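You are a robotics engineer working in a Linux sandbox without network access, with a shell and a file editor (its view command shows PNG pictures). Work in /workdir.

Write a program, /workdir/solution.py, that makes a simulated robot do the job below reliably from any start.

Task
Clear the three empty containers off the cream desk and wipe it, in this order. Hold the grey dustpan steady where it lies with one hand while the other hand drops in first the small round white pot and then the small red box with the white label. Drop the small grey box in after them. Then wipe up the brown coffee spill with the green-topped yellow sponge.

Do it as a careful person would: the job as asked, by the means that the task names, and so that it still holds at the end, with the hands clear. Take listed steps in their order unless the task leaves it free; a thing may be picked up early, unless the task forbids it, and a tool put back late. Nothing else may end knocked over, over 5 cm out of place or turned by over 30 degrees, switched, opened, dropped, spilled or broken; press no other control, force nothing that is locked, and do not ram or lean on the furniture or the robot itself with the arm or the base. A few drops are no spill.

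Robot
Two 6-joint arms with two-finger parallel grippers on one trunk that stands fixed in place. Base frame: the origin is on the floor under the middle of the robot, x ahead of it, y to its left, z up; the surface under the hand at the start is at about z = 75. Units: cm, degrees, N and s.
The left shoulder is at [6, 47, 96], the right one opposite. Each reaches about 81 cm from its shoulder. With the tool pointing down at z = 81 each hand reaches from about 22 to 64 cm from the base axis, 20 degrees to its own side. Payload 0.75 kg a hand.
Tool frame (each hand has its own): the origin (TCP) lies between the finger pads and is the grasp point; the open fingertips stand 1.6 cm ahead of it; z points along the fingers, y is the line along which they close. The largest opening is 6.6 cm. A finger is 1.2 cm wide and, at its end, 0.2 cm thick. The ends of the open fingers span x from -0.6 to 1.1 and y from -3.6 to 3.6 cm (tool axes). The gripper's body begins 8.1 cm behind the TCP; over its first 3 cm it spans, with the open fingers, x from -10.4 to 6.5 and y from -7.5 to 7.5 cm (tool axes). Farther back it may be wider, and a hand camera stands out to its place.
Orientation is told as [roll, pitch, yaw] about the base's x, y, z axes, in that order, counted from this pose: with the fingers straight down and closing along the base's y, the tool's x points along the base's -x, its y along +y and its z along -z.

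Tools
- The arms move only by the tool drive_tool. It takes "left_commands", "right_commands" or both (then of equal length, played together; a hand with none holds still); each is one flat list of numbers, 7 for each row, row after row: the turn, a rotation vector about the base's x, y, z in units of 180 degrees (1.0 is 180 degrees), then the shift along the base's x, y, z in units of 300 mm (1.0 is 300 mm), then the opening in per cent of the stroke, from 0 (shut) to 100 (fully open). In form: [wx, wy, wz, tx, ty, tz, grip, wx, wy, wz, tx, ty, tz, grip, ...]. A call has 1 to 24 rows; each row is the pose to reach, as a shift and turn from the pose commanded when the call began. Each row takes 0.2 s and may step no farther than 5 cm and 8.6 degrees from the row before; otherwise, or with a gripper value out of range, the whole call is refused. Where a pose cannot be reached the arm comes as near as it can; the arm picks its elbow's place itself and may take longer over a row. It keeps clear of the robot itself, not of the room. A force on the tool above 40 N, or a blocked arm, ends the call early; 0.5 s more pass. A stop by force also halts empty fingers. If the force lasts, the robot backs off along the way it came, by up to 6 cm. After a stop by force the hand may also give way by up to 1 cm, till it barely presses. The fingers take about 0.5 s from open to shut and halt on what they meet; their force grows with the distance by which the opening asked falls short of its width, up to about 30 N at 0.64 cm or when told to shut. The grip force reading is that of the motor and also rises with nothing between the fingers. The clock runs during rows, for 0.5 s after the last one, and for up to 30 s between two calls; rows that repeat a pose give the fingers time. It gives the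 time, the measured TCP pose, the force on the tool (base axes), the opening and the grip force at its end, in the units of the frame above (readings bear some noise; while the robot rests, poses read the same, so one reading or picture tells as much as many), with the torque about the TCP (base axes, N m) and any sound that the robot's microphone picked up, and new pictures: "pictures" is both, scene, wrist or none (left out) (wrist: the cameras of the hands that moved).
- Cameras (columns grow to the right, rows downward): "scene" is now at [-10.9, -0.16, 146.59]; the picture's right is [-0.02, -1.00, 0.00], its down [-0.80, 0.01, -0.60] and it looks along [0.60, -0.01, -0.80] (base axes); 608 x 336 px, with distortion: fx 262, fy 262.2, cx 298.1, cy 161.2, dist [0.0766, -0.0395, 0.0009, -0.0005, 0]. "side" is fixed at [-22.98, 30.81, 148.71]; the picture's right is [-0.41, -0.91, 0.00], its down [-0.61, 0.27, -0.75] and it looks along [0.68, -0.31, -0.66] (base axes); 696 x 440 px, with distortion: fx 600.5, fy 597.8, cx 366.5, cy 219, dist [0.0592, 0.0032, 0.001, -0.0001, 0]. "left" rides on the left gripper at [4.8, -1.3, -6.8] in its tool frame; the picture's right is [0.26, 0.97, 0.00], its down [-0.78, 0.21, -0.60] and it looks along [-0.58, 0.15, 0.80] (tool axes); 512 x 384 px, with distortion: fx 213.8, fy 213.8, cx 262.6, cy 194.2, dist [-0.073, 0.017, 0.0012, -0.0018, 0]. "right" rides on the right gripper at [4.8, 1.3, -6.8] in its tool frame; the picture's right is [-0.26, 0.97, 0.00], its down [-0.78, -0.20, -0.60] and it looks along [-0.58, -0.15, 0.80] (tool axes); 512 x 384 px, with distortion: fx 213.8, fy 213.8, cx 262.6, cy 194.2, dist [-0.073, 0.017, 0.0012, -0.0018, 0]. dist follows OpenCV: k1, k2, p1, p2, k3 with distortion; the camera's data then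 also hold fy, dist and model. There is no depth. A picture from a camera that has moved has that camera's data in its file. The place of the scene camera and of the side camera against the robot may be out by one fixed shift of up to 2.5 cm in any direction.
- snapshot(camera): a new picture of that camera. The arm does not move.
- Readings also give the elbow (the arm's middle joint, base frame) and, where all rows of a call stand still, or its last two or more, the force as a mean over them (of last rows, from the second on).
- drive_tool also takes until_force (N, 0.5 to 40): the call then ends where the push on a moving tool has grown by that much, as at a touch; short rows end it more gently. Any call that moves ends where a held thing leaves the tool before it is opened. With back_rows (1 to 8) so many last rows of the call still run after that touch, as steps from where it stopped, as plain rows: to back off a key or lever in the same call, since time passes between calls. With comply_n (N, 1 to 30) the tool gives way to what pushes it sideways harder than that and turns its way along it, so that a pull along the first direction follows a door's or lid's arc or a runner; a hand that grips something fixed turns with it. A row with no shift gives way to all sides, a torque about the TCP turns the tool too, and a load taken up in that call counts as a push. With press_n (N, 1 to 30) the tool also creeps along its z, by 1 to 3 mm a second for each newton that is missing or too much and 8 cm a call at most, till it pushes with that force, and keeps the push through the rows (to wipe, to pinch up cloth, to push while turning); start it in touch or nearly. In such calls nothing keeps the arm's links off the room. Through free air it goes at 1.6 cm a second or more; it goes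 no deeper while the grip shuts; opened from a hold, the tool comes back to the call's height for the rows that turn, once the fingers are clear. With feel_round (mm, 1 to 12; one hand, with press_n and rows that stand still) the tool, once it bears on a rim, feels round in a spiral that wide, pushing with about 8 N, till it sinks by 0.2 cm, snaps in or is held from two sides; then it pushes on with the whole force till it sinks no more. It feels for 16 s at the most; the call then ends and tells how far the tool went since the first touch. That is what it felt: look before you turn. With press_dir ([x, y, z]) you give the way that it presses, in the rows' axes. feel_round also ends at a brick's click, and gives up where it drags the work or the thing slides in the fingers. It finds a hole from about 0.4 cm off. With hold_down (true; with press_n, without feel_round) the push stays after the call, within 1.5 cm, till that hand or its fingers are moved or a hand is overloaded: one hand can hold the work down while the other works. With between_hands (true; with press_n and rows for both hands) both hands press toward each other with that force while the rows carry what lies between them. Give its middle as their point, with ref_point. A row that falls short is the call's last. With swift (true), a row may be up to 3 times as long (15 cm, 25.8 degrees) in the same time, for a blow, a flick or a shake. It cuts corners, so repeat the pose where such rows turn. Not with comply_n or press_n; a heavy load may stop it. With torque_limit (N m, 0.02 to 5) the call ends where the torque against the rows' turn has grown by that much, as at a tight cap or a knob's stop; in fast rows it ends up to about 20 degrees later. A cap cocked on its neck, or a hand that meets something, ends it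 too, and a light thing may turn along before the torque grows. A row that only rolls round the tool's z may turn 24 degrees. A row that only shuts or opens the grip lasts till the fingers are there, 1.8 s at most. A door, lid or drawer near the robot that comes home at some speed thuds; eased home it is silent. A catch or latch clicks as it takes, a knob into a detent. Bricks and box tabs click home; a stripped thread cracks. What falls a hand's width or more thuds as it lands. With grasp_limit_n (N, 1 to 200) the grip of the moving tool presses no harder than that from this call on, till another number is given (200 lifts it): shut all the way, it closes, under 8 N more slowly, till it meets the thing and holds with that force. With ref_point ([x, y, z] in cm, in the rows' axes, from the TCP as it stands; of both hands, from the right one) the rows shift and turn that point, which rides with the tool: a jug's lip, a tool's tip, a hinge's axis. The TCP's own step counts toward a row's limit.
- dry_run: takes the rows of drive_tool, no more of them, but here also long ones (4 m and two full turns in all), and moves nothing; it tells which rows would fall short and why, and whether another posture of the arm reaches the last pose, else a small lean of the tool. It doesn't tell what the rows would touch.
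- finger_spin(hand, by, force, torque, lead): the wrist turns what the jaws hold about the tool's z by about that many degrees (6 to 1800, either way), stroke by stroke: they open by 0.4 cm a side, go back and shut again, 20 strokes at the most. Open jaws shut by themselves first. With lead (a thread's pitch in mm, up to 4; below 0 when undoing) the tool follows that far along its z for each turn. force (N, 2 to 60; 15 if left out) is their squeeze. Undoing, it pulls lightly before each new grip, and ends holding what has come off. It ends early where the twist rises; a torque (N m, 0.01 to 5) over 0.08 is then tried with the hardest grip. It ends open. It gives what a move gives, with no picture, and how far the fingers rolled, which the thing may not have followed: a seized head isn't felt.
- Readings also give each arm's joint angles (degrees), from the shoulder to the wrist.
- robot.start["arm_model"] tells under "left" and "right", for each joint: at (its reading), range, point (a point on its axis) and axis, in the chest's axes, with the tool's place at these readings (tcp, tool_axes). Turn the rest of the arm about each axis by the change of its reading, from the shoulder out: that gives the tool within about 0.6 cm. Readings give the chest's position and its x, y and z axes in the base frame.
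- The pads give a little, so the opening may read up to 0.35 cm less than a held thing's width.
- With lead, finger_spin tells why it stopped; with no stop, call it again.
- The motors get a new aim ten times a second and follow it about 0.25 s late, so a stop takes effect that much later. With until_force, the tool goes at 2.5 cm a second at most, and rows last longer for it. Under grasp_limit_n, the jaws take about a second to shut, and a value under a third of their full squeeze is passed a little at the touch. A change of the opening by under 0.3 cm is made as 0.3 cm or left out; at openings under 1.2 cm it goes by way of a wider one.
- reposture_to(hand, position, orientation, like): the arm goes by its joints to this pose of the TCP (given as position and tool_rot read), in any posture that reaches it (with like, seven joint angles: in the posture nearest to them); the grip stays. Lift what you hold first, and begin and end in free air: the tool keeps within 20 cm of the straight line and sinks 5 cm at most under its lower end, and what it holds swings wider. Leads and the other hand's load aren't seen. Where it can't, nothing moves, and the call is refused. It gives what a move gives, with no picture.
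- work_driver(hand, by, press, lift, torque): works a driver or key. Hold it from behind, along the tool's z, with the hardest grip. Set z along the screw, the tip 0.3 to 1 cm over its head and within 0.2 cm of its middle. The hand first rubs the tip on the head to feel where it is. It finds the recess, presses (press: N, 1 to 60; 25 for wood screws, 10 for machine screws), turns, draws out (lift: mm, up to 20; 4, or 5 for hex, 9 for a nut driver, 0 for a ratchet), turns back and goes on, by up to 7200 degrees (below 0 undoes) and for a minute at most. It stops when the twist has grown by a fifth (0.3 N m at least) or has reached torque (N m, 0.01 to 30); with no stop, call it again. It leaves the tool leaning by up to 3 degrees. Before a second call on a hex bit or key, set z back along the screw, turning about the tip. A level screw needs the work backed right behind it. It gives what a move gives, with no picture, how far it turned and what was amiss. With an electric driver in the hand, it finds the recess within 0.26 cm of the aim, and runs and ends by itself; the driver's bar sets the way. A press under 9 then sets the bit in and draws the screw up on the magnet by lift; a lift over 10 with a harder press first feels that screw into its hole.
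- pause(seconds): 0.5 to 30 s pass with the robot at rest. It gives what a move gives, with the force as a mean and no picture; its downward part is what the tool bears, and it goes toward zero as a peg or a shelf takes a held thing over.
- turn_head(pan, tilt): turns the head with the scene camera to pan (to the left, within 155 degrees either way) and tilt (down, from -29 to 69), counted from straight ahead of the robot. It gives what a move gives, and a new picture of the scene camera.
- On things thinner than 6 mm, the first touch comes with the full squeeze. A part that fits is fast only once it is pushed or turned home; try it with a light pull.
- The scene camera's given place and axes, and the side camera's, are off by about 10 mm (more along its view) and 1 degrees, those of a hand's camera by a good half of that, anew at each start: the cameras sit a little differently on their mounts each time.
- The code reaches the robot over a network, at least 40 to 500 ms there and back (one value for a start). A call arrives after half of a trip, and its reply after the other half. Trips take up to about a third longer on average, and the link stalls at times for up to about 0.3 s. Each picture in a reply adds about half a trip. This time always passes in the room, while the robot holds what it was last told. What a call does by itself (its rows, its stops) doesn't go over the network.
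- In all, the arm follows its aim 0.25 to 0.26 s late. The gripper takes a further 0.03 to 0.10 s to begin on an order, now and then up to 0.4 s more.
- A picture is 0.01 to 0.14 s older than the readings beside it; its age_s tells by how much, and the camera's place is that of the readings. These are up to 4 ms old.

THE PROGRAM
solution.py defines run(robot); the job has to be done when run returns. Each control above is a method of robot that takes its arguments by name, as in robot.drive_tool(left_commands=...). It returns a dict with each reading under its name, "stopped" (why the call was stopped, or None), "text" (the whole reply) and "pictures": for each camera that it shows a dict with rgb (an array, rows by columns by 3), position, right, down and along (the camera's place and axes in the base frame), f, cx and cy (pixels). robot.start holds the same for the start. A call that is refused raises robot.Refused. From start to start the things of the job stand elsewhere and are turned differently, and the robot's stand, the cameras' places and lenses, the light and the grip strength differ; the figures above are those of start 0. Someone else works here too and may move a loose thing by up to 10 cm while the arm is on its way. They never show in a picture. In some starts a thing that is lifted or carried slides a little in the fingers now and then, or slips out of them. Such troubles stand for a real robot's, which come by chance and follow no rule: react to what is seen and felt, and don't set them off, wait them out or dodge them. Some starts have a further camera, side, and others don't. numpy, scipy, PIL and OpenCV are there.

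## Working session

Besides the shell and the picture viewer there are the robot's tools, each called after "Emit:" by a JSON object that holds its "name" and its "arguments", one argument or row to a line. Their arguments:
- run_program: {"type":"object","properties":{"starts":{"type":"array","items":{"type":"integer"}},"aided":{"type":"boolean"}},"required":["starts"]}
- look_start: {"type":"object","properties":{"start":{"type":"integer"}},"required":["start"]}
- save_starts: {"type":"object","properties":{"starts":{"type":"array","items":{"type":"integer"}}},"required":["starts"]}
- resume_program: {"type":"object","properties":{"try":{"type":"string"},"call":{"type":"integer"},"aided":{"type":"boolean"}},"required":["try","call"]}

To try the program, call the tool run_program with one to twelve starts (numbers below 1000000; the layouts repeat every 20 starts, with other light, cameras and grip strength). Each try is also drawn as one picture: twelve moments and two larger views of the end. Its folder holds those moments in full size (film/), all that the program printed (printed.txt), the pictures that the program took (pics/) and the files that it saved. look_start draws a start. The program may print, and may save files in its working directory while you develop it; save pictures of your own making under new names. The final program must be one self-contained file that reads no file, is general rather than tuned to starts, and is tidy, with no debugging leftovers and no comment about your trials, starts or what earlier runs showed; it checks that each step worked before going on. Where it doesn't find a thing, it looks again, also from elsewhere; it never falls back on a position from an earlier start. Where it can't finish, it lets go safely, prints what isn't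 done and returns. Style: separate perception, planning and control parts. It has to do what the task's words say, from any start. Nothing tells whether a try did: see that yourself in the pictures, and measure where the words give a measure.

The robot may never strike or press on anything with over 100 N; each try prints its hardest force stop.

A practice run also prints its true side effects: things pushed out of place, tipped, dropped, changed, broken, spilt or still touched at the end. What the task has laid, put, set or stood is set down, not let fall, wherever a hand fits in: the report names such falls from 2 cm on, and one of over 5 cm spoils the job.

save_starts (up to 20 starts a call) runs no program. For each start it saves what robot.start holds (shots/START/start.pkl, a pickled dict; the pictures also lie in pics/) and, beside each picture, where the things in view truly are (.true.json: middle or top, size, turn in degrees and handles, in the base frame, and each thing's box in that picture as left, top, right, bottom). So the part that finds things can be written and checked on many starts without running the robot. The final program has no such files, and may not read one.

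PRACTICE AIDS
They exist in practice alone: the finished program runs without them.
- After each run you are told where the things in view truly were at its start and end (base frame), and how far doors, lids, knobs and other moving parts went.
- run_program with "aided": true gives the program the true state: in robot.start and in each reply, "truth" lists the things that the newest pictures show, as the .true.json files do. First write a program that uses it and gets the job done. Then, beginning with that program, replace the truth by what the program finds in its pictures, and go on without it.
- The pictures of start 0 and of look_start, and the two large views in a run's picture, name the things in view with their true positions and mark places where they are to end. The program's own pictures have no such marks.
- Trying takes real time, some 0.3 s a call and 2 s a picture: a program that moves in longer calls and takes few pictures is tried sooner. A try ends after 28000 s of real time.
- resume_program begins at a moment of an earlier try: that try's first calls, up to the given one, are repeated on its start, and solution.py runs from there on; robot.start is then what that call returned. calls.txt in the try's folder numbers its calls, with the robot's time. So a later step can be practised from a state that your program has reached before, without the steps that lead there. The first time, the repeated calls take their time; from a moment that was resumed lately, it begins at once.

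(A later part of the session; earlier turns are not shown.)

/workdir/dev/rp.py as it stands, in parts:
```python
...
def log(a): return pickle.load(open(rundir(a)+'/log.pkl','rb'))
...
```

```bash
cd /workdir && cat src/6_job.py
```

```text
# ======================================================================================
# The job
# ======================================================================================

class Stuck(Exception):
    """The job can't go on."""


class Skills:
    """Looking, moving and gripping: perception, planning and control put together."""

    def __init__(self, robot):
        self.link, self.world = Link(robot), World()
        self.arms = {side: ArmModel(side, robot.start) for side in SIDES}
        self.calibration = Calibration({side: arm.shoulder for side, arm in self.arms.items()})
        self.planner = Planner(self.arms, self.calibration, self.world)
        self.hands = {side: Hand(side, self.link, self.calibration) for side in SIDES}

    # ---- Moving ------------------------------------------------------------------------

    def free_sides(self):
        return [side for side in SIDES if self.hands[side].load is None]

    def space(self, side):
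        load = self.hands[side].load
        return self.planner.space(side, self.hands[OTHER[side]].tool, () if load is None else (load.name,))

    def go(self, side, goal):
        """Travel to a pose in free air."""
        hand = self.hands[side]
        rim = hand.load and hand.load.grasp.held.outward(underside(self.world.things[hand.load.name].shape))
        route = self.space(side).route(hand.tool, goal, hand.opening, rim)
        if route is None:
            raise Setback(f"the {side} hand has no clear way")
        hand.travel(route)
        hand.check_grip()

    def park(self, *sides):
        for side in sides:
            parking = self.planner.parking(side)
            if np.linalg.norm(self.hands[side].tool.p - parking.p) > 4:
                self.go(side, parking)

    # ---- Looking -----------------------------------------------------------------------

    def framed(self, view):
        """A view with its camera where it truly is, and the robot and its load hidden."""
        view.camera, view.hidden = self.calibration.camera(view), np.zeros_like(view.hidden)
        for side, hand in self.hands.items():
            if side != view.source:
                view.hide_spheres(*self.arms[side].spheres(hand.tool, hand.opening))
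            elif side in self.calibration.mounts:
                hide_fingers(view, self.calibration.mounts[side], hand.opening)
            if hand.load is not None and hand.load.name != PAN:
                carried = hand.tool @ hand.load.grasp.held
                view.hide(carried.outward(self.world.things[hand.load.name].shape.body[0] * 1.2), 3)
        return view

    def view(self, source):
        tool = None if source == "scene" else self.link.read(source)
        return self.framed(View(self.link.picture(source), source, tool))

    def look_at(self, side, point, distance, twist=0.0):
        """A hand camera's view of a point, or None if the hand can't get a view of it."""
        tool = self.planner.viewpoint(self.space(side), point, distance, twist)
        if tool is None or self.space(side).route(self.hands[side].tool, tool, FULL_OPENING) is None:
            return None
        self.go(side, tool)
        return self.view(side)

    def views_of(self, *points):
        """Views from ever more places: from the head, then from the free hands over points and the desk."""
        yield self.view("scene")
        self.park(*self.free_sides())
        yield self.view("scene")
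        spots = [np.r_[self.world.corner + (x, y), DESK_Z] for y in (-12, -32, -52) for x in (12, 32)]
        for point, twist in [*itertools.product(points, (0, -50, 50)), *itertools.product(spots, (0,))]:
            for side in sorted(self.free_sides(), key=lambda s: abs(self.arms[s].shoulder[1] - point[1])):
                self.park(*(other for other in self.free_sides() if other != side))
                view = self.look_at(side, point, 18, twist)
                if view is not None:
                    yield view
                    break

    def close_up(self, side, name, expected):
        """A thing's pose as a hand near to it sees it, which takes up what is left of that hand's error."""
        view = self.view(side)
        found = self.world.close_up(view, name, expected)
        if found is None:
            self.world.unseen.add(name)
            self.world.update(view)
            raise Setback(f"the {name} is not where it was")
        return found

    # ---- Gripping ----------------------------------------------------------------------

    def take(self, side, name, grasp):
        """Bring a hand round a thing, looking twice on the way, and grip it."""
        hand, pose, path = self.hands[side], self.world.things[name].pose, grasp.path
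        self.go(side, pose @ path[0])
        pose = self.close_up(side, name, pose)
        hand.descend(pose @ path[0], pose @ path[1], early_touch=1.0)
        pose = self.close_up(side, name, pose)
        if grasp.opening < FULL_OPENING:
            hand.set_opening(grasp.opening)
        hand.descend(pose @ path[1], pose @ path[2])
        for tool in path[3:-1]:
            hand.step(pose @ tool)
        if len(path) > 3:
            hand.descend(pose @ path[-2], pose @ path[-1])
        hand.grip(Load(name, grasp, pose))

    def set_down(self, side, tool, height):
        """From this height over a tool pose, lower the load, let it go and draw back."""
        hand = self.hands[side]
        hand.descend(tool.shifted(height * UP), tool, early_touch=1.5)
        hand.check_grip()
        self.withdraw(side)

    def withdraw(self, side):
        hand = self.hands[side]
        grasp = hand.load.grasp
        resting = hand.tool @ grasp.held
        hand.let_go()
        for tool in grasp.way_out[1:]:
            hand.step(resting @ tool)
        hand.rise(CARRY_LIFT)
        hand.set_opening(FULL_OPENING)

    def put_back(self, side, pose, height=CARRY_LIFT):
        tool = pose @ self.hands[side].load.grasp.held.inverse()
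        self.go(side, tool.shifted(height * UP))
        self.set_down(side, tool, height)

    def recover(self):
        """After a setback: note what was lost, put back what is still carried, and get clear of the desk."""
        for side, hand in self.hands.items():
            if hand.load is not None and not hand.holds:
                self.world.lose(hand.load.name, (hand.tool @ hand.load.grasp.held).p)
                hand.load = None
                hand.set_opening(FULL_OPENING)
            if hand.load is not None and hand.load.name == PAN:
                continue
            if hand.tool.p[2] < DESK_Z + CARRY_LIFT + 2:
                hand.rise(DESK_Z + CARRY_LIFT + 3 - hand.tool.p[2])
            if hand.load is None:
                hand.set_opening(FULL_OPENING)
            else:
                self.put_back(side, hand.load.origin)


class Job(Skills):
    """The steps of the job, each checked before the next."""

    ATTEMPTS = 6
    CALIBRATION_LOOKS = ((26, -40), (15, 0), (20, 35))      # distance and twist
    SPONGE_PRESS, STROKES = 0.4, 4

    def __init__(self, robot):
        super().__init__(robot)
        self.sponge_home = None

    def steps(self):
        return [("finding the things", self.survey),
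                *((f"dropping in the {name}", lambda name=name: self.clear(name)) for name in CONTAINERS),
                ("wiping up the spill", self.wipe)]

    def run(self):
        steps = self.steps()
        for index, (_, step) in enumerate(steps):
            try:
                self.persist(step)
            except Stuck as reason:
                print(f"Not done: {', '.join(title for title, _ in steps[index:])} ({reason}).")
                break
        else:
            print("Done.")
        self.leave()

    def persist(self, step):
        for attempt in range(self.ATTEMPTS):
            try:
                if attempt:
                    self.recover()
                return step()
            except Setback as setback:
                print(f"Setback: {setback}.")
        raise Stuck("too many setbacks")

    def leave(self):
        """End with the hands empty and clear."""
        for _ in range(3):
            try:
                self.recover()
                self.release_pan()
                return self.park(*SIDES)
            except Setback as setback:
                print(f"Setback: {setback}.")

    # ---- Finding the things ------------------------------------------------------------

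    def survey(self):
        world = self.world
        for hand in self.hands.values():
            hand.rise(max(110 - hand.tool.p[2], 0.0))
        self.park(*SIDES)
        for pan, tilt in ((12, 46), (-10, 58), (0, 52))[::-1]:
            scene = self.framed(View(self.link.head_picture(pan, tilt)))
            world.corner = find_desk_corner(scene)
            if world.corner is not None:
                break
        else:
            raise Stuck("the desk can't be seen")
        world.update(scene)
        self.calibrate(scene)
        self.locate(PAN, *CONTAINERS, SPONGE)

    def calibrate(self, scene):
        """Look at the things with each hand from a few places, and make all the views agree."""
        world, views = self.world, [scene]
        small = [world.things[name].pose.p for name in (*CONTAINERS, SPONGE) if name in world.things]
        targets = {"left": np.mean(small, axis=0) if small else np.r_[world.corner + (20, -20), DESK_Z],
                   "right": (world.things[PAN].pose.outward([3, 0, 0]) if PAN in world.things
                             else np.r_[world.corner + (15, -42), DESK_Z])}
        for side in SIDES:
            looks = [self.look_at(side, targets[side], *look) for look in self.CALIBRATION_LOOKS]
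            looks.append(self.look_at(side, targets[OTHER[side]], 18))
            looks = [view for view in looks if view is not None]
            if not looks:
                raise Setback(f"the {side} hand can't get a view of the desk")
            self.calibration.mounts[side] = fit_mount(looks)
            views += looks
            self.park(side)
        for reach in (7.0, 2.0):
            views = [self.framed(view) for view in views]
            sightings = [s for view in views for s in world.sightings_near_known_places(view, reach)]
            if not sightings:
                raise Setback("nothing is seen on the desk")
            poses = self.calibration.adjust(sightings)
            for name, pose in poses.items():
                world.place(replace(world.things[name], pose=pose))
            scene = self.framed(scene)
            corner = find_desk_corner(scene)
            world.corner = world.corner if corner is None else corner
            world.spill = None
            world.unseen.add(BOTTLE)
            for view in views:
                world.find_unseen(self.framed(view))

    def locate(self, *names):
        """Make sure where these things are, looking from more and more places."""
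        known = [self.world.things[name].pose.p for name in names[-1:] if name in self.world.things]
        for view in self.views_of(*known):
            self.world.update(view)
            if not self.world.unseen.intersection(names):
                return
        raise Stuck(f"the {' and the '.join(sorted(self.world.unseen.intersection(names)))} can't be found")

    # ---- The containers ----------------------------------------------------------------

    def holder(self):
        return next((side for side, hand in self.hands.items() if hand.load and hand.load.name == PAN), None)

    def hold_pan(self, side, grasp):
        self.take(side, PAN, grasp)
        self.hands[side].raise_command(0.5)

    def release_pan(self):
        side = self.holder()
        if side is not None:
            self.withdraw(side)
            self.park(side)

    def plan_for(self, name):
        if name == GREY_BOX:
            return self.planner.with_either_hand(name)
        names = [other for other in (POT, RED_BOX) if other not in self.world.cleared | self.world.unseen]
        side = self.holder()
        if side is not None:
            plan = self.planner.with_pan_held(names, (side, self.hands[side].tool))
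            if plan is not None:
                return plan
            self.release_pan()
        return self.planner.with_pan_held(names) or self.planner.with_pan_held(names[:1])

    def clear(self, name):
        """Get one container into the dustpan."""
        world = self.world
        if name == GREY_BOX:
            self.release_pan()
        self.locate(PAN, name)
        if name in world.cleared:
            return
        plan = self.plan_for(name)
        if plan is None:
            raise Stuck(f"no hand can bring the {name} to the dustpan")
        picker, other = plan.picker, OTHER[plan.picker]
        if plan.hold is not None and not plan.hold_late:
            self.park(picker)
            self.hold_pan(other, plan.hold)
        elif self.holder() is None:
            self.park(other)
        pan = world.things[PAN].pose
        self.take(picker, name, plan.transfer.grasp)
        self.hands[picker].rise(CARRY_LIFT)
        self.go(picker, plan.transfer.release(pan).shifted(CARRY_LIFT * UP))
        if plan.hold_late:
            self.hold_pan(other, plan.hold)
        if self.holder() is None:
            world.notice_moves(self.view("scene"), PAN)
        if PAN in world.unseen or np.linalg.norm(world.things[PAN].pose.p - pan.p) > 1.5:
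            raise Setback("the dustpan has been moved")
        self.hands[other].check_grip()
        self.set_down(picker, plan.transfer.release(pan), CARRY_LIFT)
        world.lose(name, (pan @ plan.transfer.spot).p)
        world.update(self.view(picker))
        if name in world.unseen:
            self.locate(name)
        if name not in world.cleared:
            raise Setback(f"the {name} has missed the dustpan")

    # ---- The spill ---------------------------------------------------------------------

    def look_for_stain(self):
        """Look at the spill's place until it is seen in full; notes and returns what is left of it."""
        world = self.world
        for view in self.views_of(*([] if world.spill is None else [world.spill.mean(axis=0)])):
            if world.update_spill(view):
                return world.stain
        raise Stuck("the spill can't be seen")

    def scrub(self, side, stain):
        hand = self.hands[side]
        level = hand.load.origin.p[2] - self.SPONGE_PRESS
        for lane in self.planner.lanes(self.space(side), hand.load.grasp.held, stain, level):
            above = lane[0].shifted(SPONGE_LIFT * UP)
            self.go(side, above)
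            hand.descend(above, lane[0], early_touch=1.0)
            there, back = [*lane[2::2], lane[-1], lane[-1]], [*lane[-3::-2], lane[0], lane[0]]
            hand.follow(lane[0], (there + back) * (self.STROKES // 2))
            hand.rise(SPONGE_LIFT)
            hand.check_grip()

    def sponge_is_home(self):
        pose, home = self.world.things[SPONGE].pose, self.sponge_home
        return home is None or np.linalg.norm((pose.p - home.p)[:2]) < 3.5 and abs(wrap(pose.yaw - home.yaw, 180)) < 22

    def wipe(self):
        """Wipe until no stain shows, and put the sponge back."""
        for _ in range(self.ATTEMPTS):
            stain = self.look_for_stain()
            if SPONGE in self.world.unseen:
                self.locate(SPONGE)
            if stain is None and self.sponge_is_home():
                return
            plan = self.planner.sponge_plan()
            if plan is None:
                raise Stuck("no hand can wipe with the sponge")
            side, grasp = plan
            self.park(OTHER[side])
            self.take(side, SPONGE, grasp)
            if self.sponge_home is None:
                self.sponge_home = self.hands[side].load.origin
            self.hands[side].rise(SPONGE_LIFT)
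            if stain is not None:
                self.scrub(side, stain)
            self.put_back(side, self.sponge_home, SPONGE_LIFT + 1)
            self.park(side)
        raise Stuck("the stain stays")


def run(robot):
    Job(robot).run()
```

```bash
cd /workdir && ls runs dev data | head -120 && cat build.sh && cat dev/tap.py && cat dev/bench.py && cat dev/ed.py && sed -n 236,254p src/1_percept.py
```

```text
data:
11.0.pkl
12.1.pkl
12.3.pkl
12.6.pkl
12.8.pkl

dev:
armmodel.py
bench.py
calls.py
e2.py
e3.py
e4.py
e5.py
e6.py
ed.py
exp2_base.py
exp_base.py
feat.py
fing.py
fingfit.py
lay.py
mkdata.py
mkres.py
pics.py
raw.py
rp.py
t_arm.py
t_bot.py
t_dbg.py
t_err.py
t_inpan.py
t_label.py
t_lag.py
t_plan.py
t_pot.py
t_room.py
t_scene.py
t_spo.py
tap.py
truecam.py
util.py
x1.py

runs:
002_start0
003_start0
004_start0
005_start0
006_start0
008_start5
009_start0
010_start0
011_start0
012_start1
012_start3
012_start6
012_start8
013_start1
014_start1
#!/bin/sh
cd /workdir
cat src/*.py > solution.py
[ "$1" = final ] || cat dev/tap.py >> solution.py
python -m py_compile solution.py && python -m pyflakes solution.py 2>/dev/null


# ---- dev only ----
import pickle as _pk, traceback as _tb, time as _tm
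_LOG = []
class _Tap:
    def __init__(s, robot):
        s._r = robot; s.start = robot.start; s.Refused = robot.Refused; _LOG.append(('start', {}, robot.start))
    def __getattr__(s, n):
        def f(**kw):
            try: r = getattr(s._r, n)(**kw)
            except s._r.Refused as e:
                _LOG.append((n, kw, {'refused': str(e)})); raise
            _LOG.append((n, kw, r)); return r
        return f
_real_run = run
def run(robot):
    try: _real_run(_Tap(robot))
    except Exception: print(_tb.format_exc()[-1500:])
    finally:
        _pk.dump(_LOG, open('log.pkl', 'wb')); print('calls', len(_LOG), 'cpu', round(_tm.process_time()))
"""python dev/bench.py [close] [search] [runs...] : perception against the truth"""
import sys; sys.path.insert(0,'/workdir/dev')
from rp import *
cv2.setNumThreads(1)
S=module(); modes=[m for m in('close','search') if m in sys.argv]; only=[n for n in NM if n.split()[0] in sys.argv]
def world(d):
    v=S.View(d['pic'],d['source']); v.camera=S.Pose(*d['camera']); v.hidden=d['hidden'].astype(np.float32)
    w=S.World(); w.corner=d['corner']
    for n,k in NM.items():
        if k in d['truth']:
            t=d['truth'][k]; w.place(S.Sighting(n,S.SHAPES[n][0],tpose(S,t),v))
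    for n in list(w.things):
        if n in S.CONTAINERS and w.is_in_pan(w.things[n]): w.cleared.add(n)
    return v,w
def resting(d,w,n):
    t=d['truth'].get(NM[n]); return t and n not in w.cleared and n not in d['held'] and abs(t['centre'][2]-75-S.SHAPES[n][0].size[2]/2)<0.2
def good(p,th,tol):
    per=th.shape.period; e=np.linalg.norm((p.p-th.pose.p)[:2]); return e<tol and (not per or abs(S.wrap(p.yaw-th.pose.yaw,per))<9),e
def shown(v,w,n):
    th=w.things[n]; m=w.masked(v,n,*(w.cleared if n==S.PAN else ())); pts=th.pose.outward(np.vstack(th.shape.body))
    return (m.shows(m.project(pts))&(m.camera.inward(pts)[:,2]>3)).mean()
def one(f):
    res=[]; rng=np.random.default_rng(0)
    for d in pickle.load(open(f,'rb')):
        if d['corner'] is None: continue
        v,w=world(d)
        for n in only or (*S.CONTAINERS,S.SPONGE,S.PAN):
            if not resting(d,w,n): continue
            th=w.things[n]; sh=shown(v,w,n); aim=th.pose.outward([-11,0,5]) if n==S.PAN else th.middle; loc=v.camera.inward(aim); trials=[]
            if 'close' in modes and v.source!='scene' and np.linalg.norm(loc)<24 and loc[2]>0.88*np.linalg.norm(loc) and sh>(0.15 if n==S.PAN else 0.7):
                for k in range(3):
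                    e=rng.normal(0,[.45,.45,3]); exp=S.Pose.flat(*th.pose.p[:2]+e[:2],th.pose.yaw+e[2]*bool(th.shape.period))
                    p=w.close_up(v,n,exp); trials.append(('close',p,th.shape))
            if 'search' in modes and np.linalg.norm(loc)<(150 if v.source=='scene' else 42) and sh>(0.6 if n==S.PAN else 0.95):
                s=w.search(w.masked(v,n,*(w.cleared if n==S.PAN else ())),n); trials.append(('s_'+('scene' if v.source=='scene' else 'hand'),s and s.pose,th.shape))
            for kind,p,shape in trials:
                ok,e=(False,np.nan) if p is None else good(p,th,1.2 if kind=='close' else 1.8); im=None
                if not ok:
                    im=d['pic']['rgb'][:,:,::-1].copy(); u=v.project(aim[None])[0]; r=int(np.clip(v.scale_at(aim)*(24 if n==S.PAN else 7),20,190)); f_=240/(2*r)
                    im=cv2.warpAffine(im,np.array([[f_,0,120-f_*u[0]],[0,f_,120-f_*u[1]]]),(240,240),flags=cv2.INTER_CUBIC)
                    if p is not None:
                        for q in S.outline(v,shape.parts,p).pixels: cv2.circle(im,tuple(((q-u)*f_+120).clip(-999,999).astype(int).tolist()),1,(255,0,255),-1)
                    cv2.putText(im,f"{d['run']}/{d['call']} {kind} {n[:4]}",(2,12),0,.42,(0,255,255),1)
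                res.append((kind,n,'ok' if ok else 'none' if p is None else 'WRONG',e,im))
    return res
if __name__=='__main__':
    from multiprocessing import Pool
    runs=[a for a in sys.argv[1:] if a[0].isdigit()]; t=time.time()
    files=[f for f in sorted(glob.glob('/workdir/data/*.pkl')) if not runs or any(os.path.basename(f).startswith(r+'.') for r in runs)]
    with Pool(2) as p: R=sum(p.map(one,files,1),[])
    for k,n in sorted({r[:2] for r in R}):
        rs=[r for r in R if r[:2]==(k,n)]; es=[r[3] for r in rs if r[2]=='ok'] or [0]
        print(f'{k:8s}{n:10s}',{s:sum(r[2]==s for r in rs) for s in('ok','none','WRONG')},f'err {np.median(es):.2f} {np.max(es):.2f}')
    bad=[r[4] for r in sorted(R,key=lambda r:r[2]) if r[4] is not None]; print(len(bad),'bad',round(time.time()-t),'s')
    if bad: sheet(bad[:28],7,'/workdir/view/bad.png',220)
def sub(p,*pairs):
    p='/workdir/src/'+p; s=open(p).read()
    for a,b in pairs:
        assert s.count(a)==1,(p,a,s.count(a)); s=s.replace(a,b)
    open(p,'w').write(s)
def between(p,a,b,new):
    p='/workdir/src/'+p; s=open(p).read(); i=s.index(a); j=s.index(b,i) if b else len(s); open(p,'w').write(s[:i]+new+s[j:])
    view: View
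    score: float = 0.0
    coverage: float = 0.0
    edges: tuple = field(default=(), repr=False)    # model points, normals, pixels, weights

    @property
    def middle(self):
        return self.pose.p + UP * self.shape.size[2] / 2

    def turned_like(self, other):
        """Of the poses that look alike, the one whose turn is nearest to another's."""
        twist = wrap(self.pose.yaw - other.yaw, self.shape.period) if self.shape.period else 0.0
        return Pose.flat(*self.pose.p[:2], other.yaw + twist, self.pose.p[2])

    def hide_in(self, view, margin=1):
        for part in self.shape.body:
            view.hide(self.pose.outward(part), margin)
```

```bash
cd /workdir && cat dev/rp.py dev/mkdata.py dev/mkres.py dev/calls.py; cat runs/014*/printed.txt | head -60
```

```text
"""replay a run's log offline with the current (or the run's own) source"""
import sys,pickle,glob,time,os; sys.path.insert(0,'/workdir/dev')
import numpy as np, cv2
def source(run=None):
    if run: 
        s=open(run+'/solution.py').read(); return s.split('# ---- dev only ----')[0]
    return ''.join(open(f).read() for f in sorted(glob.glob('/workdir/src/*.py')))
def module(run=None):
    import types; m=types.ModuleType('sol'); sys.modules['sol']=m; src=source(run)
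    open('/tmp/sol_%d.py'%os.getpid(),'w').write(src); exec(compile(src,'/tmp/sol_%d.py'%os.getpid(),'exec'),m.__dict__); return m
class End(BaseException): pass
class Fake:
    class Refused(Exception): pass
    def __init__(s,L,strict=False): s.L=L; s.start=L[0][2]; s.i=0; s.strict=strict; s.truth={}; s.note(s.start); s.warned=False
    def note(s,r):
        for t in r.get('truth',[]):
            if t['centre'][2]<108 or t['name']!='spare parts box': s.truth[t['name']]=t
    def __getattr__(s,n):
        def f(**kw):
            s.i+=1
            if s.i>=len(s.L): raise End('log ends')
            m,k,r=s.L[s.i]
            if m!=n or set(k)!=set(kw) or k.get('camera')!=kw.get('camera'): raise End(f'diverged at {s.i}: {m} {list(k)} vs {n} {list(kw)}')
            if 'refused' in r: raise s.Refused(r['refused'])
            s.note(r); return r
        return f
def rundir(a):
    n,_,s=str(a).partition('.'); return glob.glob(f'/workdir/runs/{int(n):03d}_start{s or "*"}')[0]
def log(a): return pickle.load(open(rundir(a)+'/log.pkl','rb'))
NM={'white pot':'tablet pot','red box':'spare parts box','grey box':'washer box','sponge':'sponge','dustpan':'dustpan','spray bottle':'alcohol spray bottle'}
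def tpose(S,t):
    if 'size' in t:
        p=S.Pose.flat(*t['centre'][:2],t['yaw']+(90 if t['name']=='washer box' else 0))
        if t['name']=='dustpan': pass
        return p
    c=np.array(t['corners'])[:,:2]; e=max([c[1]-c[0],c[2]-c[1]],key=np.linalg.norm)
    return S.Pose.flat(*t['centre'][:2],S.heading(e))
def draw(S,im,view,shape,pose,f=1,col=(255,0,255)):
    try:
        for u in (S.outline(view,shape.parts,pose).pixels if hasattr(S,"Outline") else S.outline(view,shape,pose)[1]):
            if abs(u).max()<3000: cv2.circle(im,(int((u[0]+.5)*f),int((u[1]+.5)*f)),1,col,-1)
    except Exception as e: pass
def sheet(ims,cols,path,w=None):
    w=w or max(i.shape[1] for i in ims); ims=[cv2.resize(i,(w,int(i.shape[0]*w/i.shape[1])),interpolation=cv2.INTER_AREA) for i in ims]
    h=max(i.shape[0] for i in ims); rows=-(-len(ims)//cols); o=np.zeros((rows*h,cols*w,3),np.uint8)
    for k,i in enumerate(ims): o[k//cols*h:k//cols*h+i.shape[0],k%cols*w:k%cols*w+w]=i
    cv2.imwrite(path,o)
def instrument(S,fake,verbose=True):
    """keeps views with pictures; prints estimates against truth"""
    VIEWS=[]; oi=S.View.__init__
    def init(s,pic,*a,**k):
        oi(s,pic,*a,**k); s.bgr=pic['rgb'][:,:,::-1].copy(); s.call=fake.i; VIEWS.append(s); s.marks=[]
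    S.View.__init__=init
    def err(n,pose):
        t=fake.truth.get(NM[n])
        if t is None: return f'{n[:5]} {pose.p[0]:.1f},{pose.p[1]:.1f},{pose.p[2]-75:.1f},{pose.yaw:.0f}'
        q=tpose(S,t); e=pose.p-q.p; per=S.SHAPES[n][0].period
        return f'{n[:5]} e{e[0]:+.1f},{e[1]:+.1f},{e[2]:+.1f},{S.wrap(pose.yaw-q.yaw,per) if per else 0:+.0f}'
    os_=S.Calibration._solve
    def solve(s,sg):
        t=time.time(); p,m=os_(s,sg)
        if verbose:
            print(f'[{fake.i}] BA {time.time()-t:.1f}s',' | '.join(err(n,q) for n,q in p.items()))
            print('   ',' '.join(f'{x.view.call}{x.name[:2]}:{y:.2f}' for x,y in zip(sg,m)))
            for k,e in s.errors.items(): print('   ',k,' '.join(str(np.round(e[i:i+3]*(57.3 if i%6 else 1),1)) for i in range(0,len(e),3)))
        return p,m
    S.Calibration._solve=solve
    op=S.World.place
    def place(s,x):
        op(s,x)
        if verbose and x.view.call==fake.i: print(f'[{fake.i}] place {x.view.source} {err(x.name,x.pose)} s{x.score:.2f} c{x.coverage:.2f} {x.shape.size if x.shape is not S.SHAPES[x.name][0] else ""} {"IN PAN" if x.name in s.cleared else ""}')
        x.view.marks.append((x.shape,x.pose,(0,255,0)))
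    S.World.place=place
    oc=S.World.close_up
    def cu(s,view,n,exp):
        p=oc(s,view,n,exp)
        if verbose: print(f'[{fake.i}] close {view.source}',n,None if p is None else (err(n,p),'vs exp',np.round(p.p-exp.p,2),round(float(S.wrap(p.yaw-exp.yaw)),1)))
        view.marks.append((s.things[n].shape,exp,(0,160,255)))
        if p is not None: view.marks.append((s.things[n].shape,p,(255,0,255)))
        return p
    S.World.close_up=cu
    return VIEWS
def pictures(S,VIEWS):
    out=[]
    for v in VIEWS:
        im=v.bgr.copy(); e=cv2.Canny((v.hidden*255).astype(np.uint8),50,100)>0; im[e]=(255,255,0)
        for sh,p,c in v.marks: draw(S,im,v,sh,p,1,c)
        cv2.putText(im,f'{v.call} {v.source}',(4,16),0,.55,(0,255,255),2); out.append(im)
    return out
if __name__=='__main__':
    a=sys.argv[1]; S=module(rundir(a) if 'own' in sys.argv else None); fake=Fake(log(a)); V=instrument(S,fake); t=time.time()
    try: S.run(fake)
    except End as e: print('END',e)
    print('cpu',round(time.time()-t))
    ims=pictures(S,V)
    for k in range(0,len(ims),12): sheet(ims[k:k+12],4,f'/workdir/view/rp{k//12}.png',480)
"""python dev/mkdata.py RUN... : calibrated views with the truth"""
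import sys; sys.path.insert(0,'/workdir/dev')
from rp import *
import io,contextlib
def one(a):
    S=module(rundir(a)); fake=Fake(log(a)); out={}; oi=S.View.__init__; of=S.Skills.framed
    def init(s,pic,*x,**k): oi(s,pic,*x,**k); s.pic=pic; s.call=fake.i; s.truth=dict(fake.truth)
    def framed(j,v):
        v=of(j,v); out[v.call]=dict(run=a,call=v.call,pic=v.pic,source=v.source,camera=(v.camera.p,v.camera.R),hidden=v.hidden>0.5,truth=v.truth,corner=j.world.corner,held=[h.load.name for h in j.hands.values() if h.load]); return v
    S.View.__init__=init; S.Skills.framed=framed
    with contextlib.redirect_stdout(io.StringIO()):
        try: S.run(fake)
        except End: pass
    pickle.dump(list(out.values()),open(f'/workdir/data/{a}.pkl','wb')); return a,len(out)
if __name__=='__main__':
    from multiprocessing import Pool
    runs=[]
    for a in sys.argv[1:]: runs+=[a] if '.' in a else [f'{a}.{d.split("start")[-1]}' for d in glob.glob(f'/workdir/runs/{int(a):03d}_*')]
    with Pool(2,maxtasksperchild=1) as p: print(p.map(one,runs,1))
"""python dev/mkres.py RUN CALL EXPERIMENT.py : solution.py that takes up RUN's state after CALL and runs experiment(job)"""
import sys,base64; sys.path.insert(0,'/workdir/dev')
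from rp import *
a,n,exp=sys.argv[1],int(sys.argv[2]),sys.argv[3]
cache=f'/tmp/state_{a}_{n}.pkl'
if not os.path.exists(cache):
    S=module(rundir(a)); fake=Fake(log(a)[:n+1]); jobs=[]; oi=S.Job.__init__
    def init(s,r): oi(s,r); jobs.append(s)
    S.Job.__init__=init
    try: S.run(fake)
    except End as e: print('END',e)
    j=jobs[0]; w=j.world; P=lambda p:(p.p,p.R)
    st=dict(start={k:v for k,v in j.link.robot.start.items() if k not in('pictures','truth')},readings={k:v for k,v in j.link.readings.items() if k not in('pictures','truth')},
      errors=j.calibration.errors,mounts={k:P(v) for k,v in j.calibration.mounts.items()},told={k:P(v) for k,v in j.link.told.items()},opening=j.link.told_opening,
      things={k:(S.SHAPES[k].index(t.shape),P(t.pose)) for k,t in w.things.items()},world={k:getattr(w,k) for k in('unseen','tumbled','cleared','corner','spill','stain')},
      loads={k:(h.load.name,P(h.load.grasp.held),float(h.load.grasp.width),P(h.load.origin)) for k,h in j.hands.items() if h.load})
    pickle.dump(st,open(cache,'wb'))
blob=base64.b64encode(open(cache,'rb').read()).decode()
code=f'''

import pickle as _p, base64 as _b
def restore(robot):
    st=_p.loads(_b.b64decode("{blob}"))
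    robot.start=st['start']; j=Job(robot); j.link.readings.update(st['readings']); j.calibration.errors=st['errors']
    j.calibration.mounts={{k:Pose(*v) for k,v in st['mounts'].items()}}; j.link.told={{k:Pose(*v) for k,v in st['told'].items()}}; j.link.told_opening=st['opening']
    j.world.things={{k:Sighting(k,SHAPES[k][i],Pose(*p),None) for k,(i,p) in st['things'].items()}}; vars(j.world).update(st['world'])
    for k,(n,h,w,o) in st['loads'].items():
        g=handle_grasps()[0]; j.hands[k].load=Load(n,replace(g,held=Pose(*h),width=w),Pose(*o))
    return j
def run(robot):
    experiment(restore(robot))
'''
open('/workdir/solution.py','w').write(source()+code+open(exp).read()+open('/workdir/dev/tap.py').read())
import py_compile; py_compile.compile('/workdir/solution.py')
import sys; sys.path.insert(0,'/workdir/dev')
from rp import *
a=sys.argv[1]; lo,hi=(int(sys.argv[2]),int(sys.argv[3])) if len(sys.argv)>3 else (0,9999)
S=module(rundir(a)); fake=Fake(log(a)); oc=S.Link._call
def call(s,side,rows,opt):
    try: oc(s,side,rows,opt)
    finally:
        if lo<=fake.i<=hi and fake.i<len(fake.L):
            r=s.readings; rd=s.read(side); t=s.told[side]; f=r[side+'_force']
            print(f"{fake.i:3d} {side[0]} n{len(rows):2d} t{r['t']:5.0f} at {rd.p[0]:5.1f} {rd.p[1]:5.1f} {rd.p[2]:6.2f} lag {rd.p[0]-t.p[0]:5.2f} {rd.p[1]-t.p[1]:5.2f} {rd.p[2]-t.p[2]:5.2f} F {f[0]:4.0f} {f[1]:4.0f} {f[2]:4.0f} op {r[side+'_opening']:.2f} g{r[side+'_grip_force']:.0f} {'OUT' if 'out of reach' in r['text'] else ''} {(r['stopped'] or '')[20:75]}")
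S.Link._call=call
try: S.run(fake)
except End as e: print('END',e)
check op 6.51 0.1 rel (array([-2.9,  0.9, 10.7]), [55.0, 20.4, 76.6], [75.3, 75.3, 75.3, 76.7], 78.2)
check op 2.28 8.5 rel (array([-3.2,  0.4,  0.6]), [55.0, 20.3, 76.7], [75.9, 75.5, 75.7, 77.9], 78.7)
check op 1.89 8.3 rel (array([-2.9,  0.4,  1.6]), [36.6, 17.3, 80.0], [79.6, 78.8, 80.2, 81.7], 82.9)
check op 1.86 7.4 rel (array([-3.2,  0.4,  1. ]), [36.7, 17.6, 81.0], [81.1, 79.9, 80.7, 80.6], 83.4)
check op 1.86 7.2 rel (array([-3.3,  0.4,  1.2]), [37.5, 16.3, 81.5], [81.7, 80.4, 81.1, 81.1], 83.8)
check op 1.8 6.2 rel (array([-3.7,  0.4,  1. ]), [37.5, 16.6, 80.9], [81.1, 79.9, 80.3, 80.0], 83.1)
check op 1.8 5.6 rel (array([-3.7,  0.5,  1. ]), [38.5, 15.5, 81.6], [82.1, 80.5, 80.8, 80.8], 83.6)
check op 1.8 6.2 rel (array([-3.7,  0.4,  0.9]), [38.6, 15.7, 81.0], [81.4, 80.1, 80.3, 80.0], 83.0)
check op 1.8 5.6 rel (array([-4.2,  0.6,  1. ]), [55.0, 19.5, 82.6], [81.5, 81.8, 81.9, 83.2], 84.6)
check op 1.8 4.9 rel (array([-4.1,  0.6,  0.7]), [55.3, 19.6, 76.7], [75.7, 75.5, 75.7, 77.9], 78.5)
left it op 6.6 0.0 rel (array([-4.6,  1. ,  9.6]), [55.4, 19.4, 76.6], [77.9, 77.9, 77.9, 77.9], 78.2)
stain None
calls 56 cpu 1
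```

```bash
cd /workdir && grep -h -o "stopped in row[^.]*\." runs/012_start1/printed.txt runs/012_start6/printed.txt runs/013*/printed.txt | sort | uniq -c; python - <<'E'
import sys; sys.path.insert(0,'dev')
from rp import *
for a in ('12.1','12.6','13.1','14.1'):
    for n,k,r in log(a):
        if r.get('stopped'): print(a,n,len(list(k.values())[0])//7,repr(r['stopped']))
E
cat dev/t_plan.py
```

```text
      1 stopped in row 1 (left hand): the held thing left the tool; the commanded pose is now the measured one.
      1 stopped in row 3 (left hand): the held thing left the tool; the commanded pose is now the measured one.
      1 stopped in row 4 (left hand): the held thing left the tool; the commanded pose is now the measured one.
      1 stopped in row 6 (left hand): the held thing left the tool; the commanded pose is now the measured one.
12.6 drive_tool 6 'stopped in row 6 (left hand): the held thing left the tool; the commanded pose is now the measured one'
12.6 drive_tool 4 'stopped in row 4 (left hand): the held thing left the tool; the commanded pose is now the measured one'
12.6 drive_tool 1 'stopped in row 1 (left hand): the held thing left the tool; the commanded pose is now the measured one'
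12.6 drive_tool 6 'stopped in row 3 (left hand): the held thing left the tool; the commanded pose is now the measured one'
13.1 drive_tool 24 'stopped in row 4 (left hand): the held thing left the tool; the commanded pose is now the measured one'
import sys,time; sys.path.insert(0,'/workdir/dev')
from t_scene import *
for f in ('2_calib','3_world','4_plan'): exec(open(f'/workdir/src/{f}.py').read())
def setup(s):
    d,T=load(s); A=alltruth(T); o=offs(T)
    arms={h:ArmModel(h,d) for h in SIDES}; cal=Calibration({h:arms[h].shoulder for h in SIDES}); w=World()
    w.corner=o+[24.5,35.4]
    for n in NM: w.place(Sighting(n,SHAPES[n][0],truthpose(A[NM[n]]),None))
    w.place(Sighting(BOTTLE,SHAPES[BOTTLE][0],Pose.flat(*(o+[40.2,44]),0),None))
    w.spill=np.array([[*(o+[36.9,26.8]+[3*np.cos(a),3*np.sin(a)]),75] for a in np.arange(0,6.3,.3)])
    return w,Planner(arms,cal,w)
def desc(P,h,pose): return np.round(P.arms[h].coordinates(pose)[[0,3,4,5]]).astype(int)
def rl(r): return '!!!NOROUTE' if r is None else len(r)
def one(s):
    w,P=setup(s); holding=None; pan=w.things[PAN].pose; cur={h:P.parking(h) for h in SIDES}; out=f'{s}'
    for i,n in enumerate(CONTAINERS):
        t0=time.time()
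        if i==2: cur[OTHER[k]]=P.parking(OTHER[k])
        pl=P.with_pan_held(CONTAINERS[i:2],holding) if i<2 else P.with_either_hand(n)
        if pl is None and holding and i<2: out+=' regrip'; pl=P.with_pan_held(CONTAINERS[i:2])
        if pl is None: out+=f'\n   {n} !!!NO WAY'; continue
        k=pl.picker; h=OTHER[k]
        if i==2 and k!=k0: cur[h]=P.parking(h)
        k0=k
        if pl.hold is not None:
            ht=pan@pl.hold.path[-1]; holding=(h,ht)
            out+=f' hold {h} {desc(P,h,ht)} x{pl.hold.path[-1].p[0]:.0f} c{pl.hold.cost:.1f} total {pl.cost:.0f} {"LATE" if pl.hold_late else ""} r{rl(P.space(h,P.parking(k)).route(P.parking(h),pan@pl.hold.path[0],6.6))}'
            cur[h]=P.parking(h) if pl.hold_late else ht
        g=pl.transfer.grasp; th=w.things[n]; path=th.pose@g.path; rel=pl.transfer.release(pan)
        r1=P.space(k,cur[h]).route(cur[k],path[0],6.6); r2=P.space(k,cur[h],(n,)).route(path[-1].shifted(9*UP),rel.shifted(9*UP),4,g.held.outward(underside(th.shape)))
        pp=pan@pl.transfer.spot; cur[k]=rel.shifted(9*UP)
        out+=f'\n   {n[:3]} {k[0]} c{g.cost:.1f}+{pl.transfer.cost-g.cost:.1f} {desc(P,k,path[-1])} op{g.opening:.1f} -> {desc(P,k,rel)} {pl.transfer.spot.p.round(1)} {rl(r1)} {rl(r2)} t{time.time()-t0:.0f}'
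        w.place(replace(th,pose=Pose.flat(*pp.p[:2],pp.yaw,75.3))); w.cleared.add(n)
        if pl.hold_late: holding=None
    hh,g=P.sponge_plan() or (None,None)
    if g is None: return out+' !!!NO SPONGE'
    sp=w.things[SPONGE]; path=sp.pose@g.path
    L=P.lanes(P.space('left',P.parking('right'),(SPONGE,)),g.held,w.spill,74.6)
    b=heading(w.spill.mean(0)-P.arms['left'].shoulder)
    return out+f" | spo {hh} c{g.cost:.1f} {desc(P,'left',path[-1])} {rl(P.space('left',P.parking('right')).route(cur['left'],path[0],6.6))} {[int(round(np.radians(heading(l[i].p-P.arms['left'].shoulder)-b)*40)) for l in L for i in(0,-1)]}"
if __name__=='__main__':
    from multiprocessing import Pool
    with Pool(2) as p:
        for o in p.imap(one,[int(a) for a in sys.argv[1:]] or sorted(int(x) for x in os.listdir('shots'))): print(o)
```

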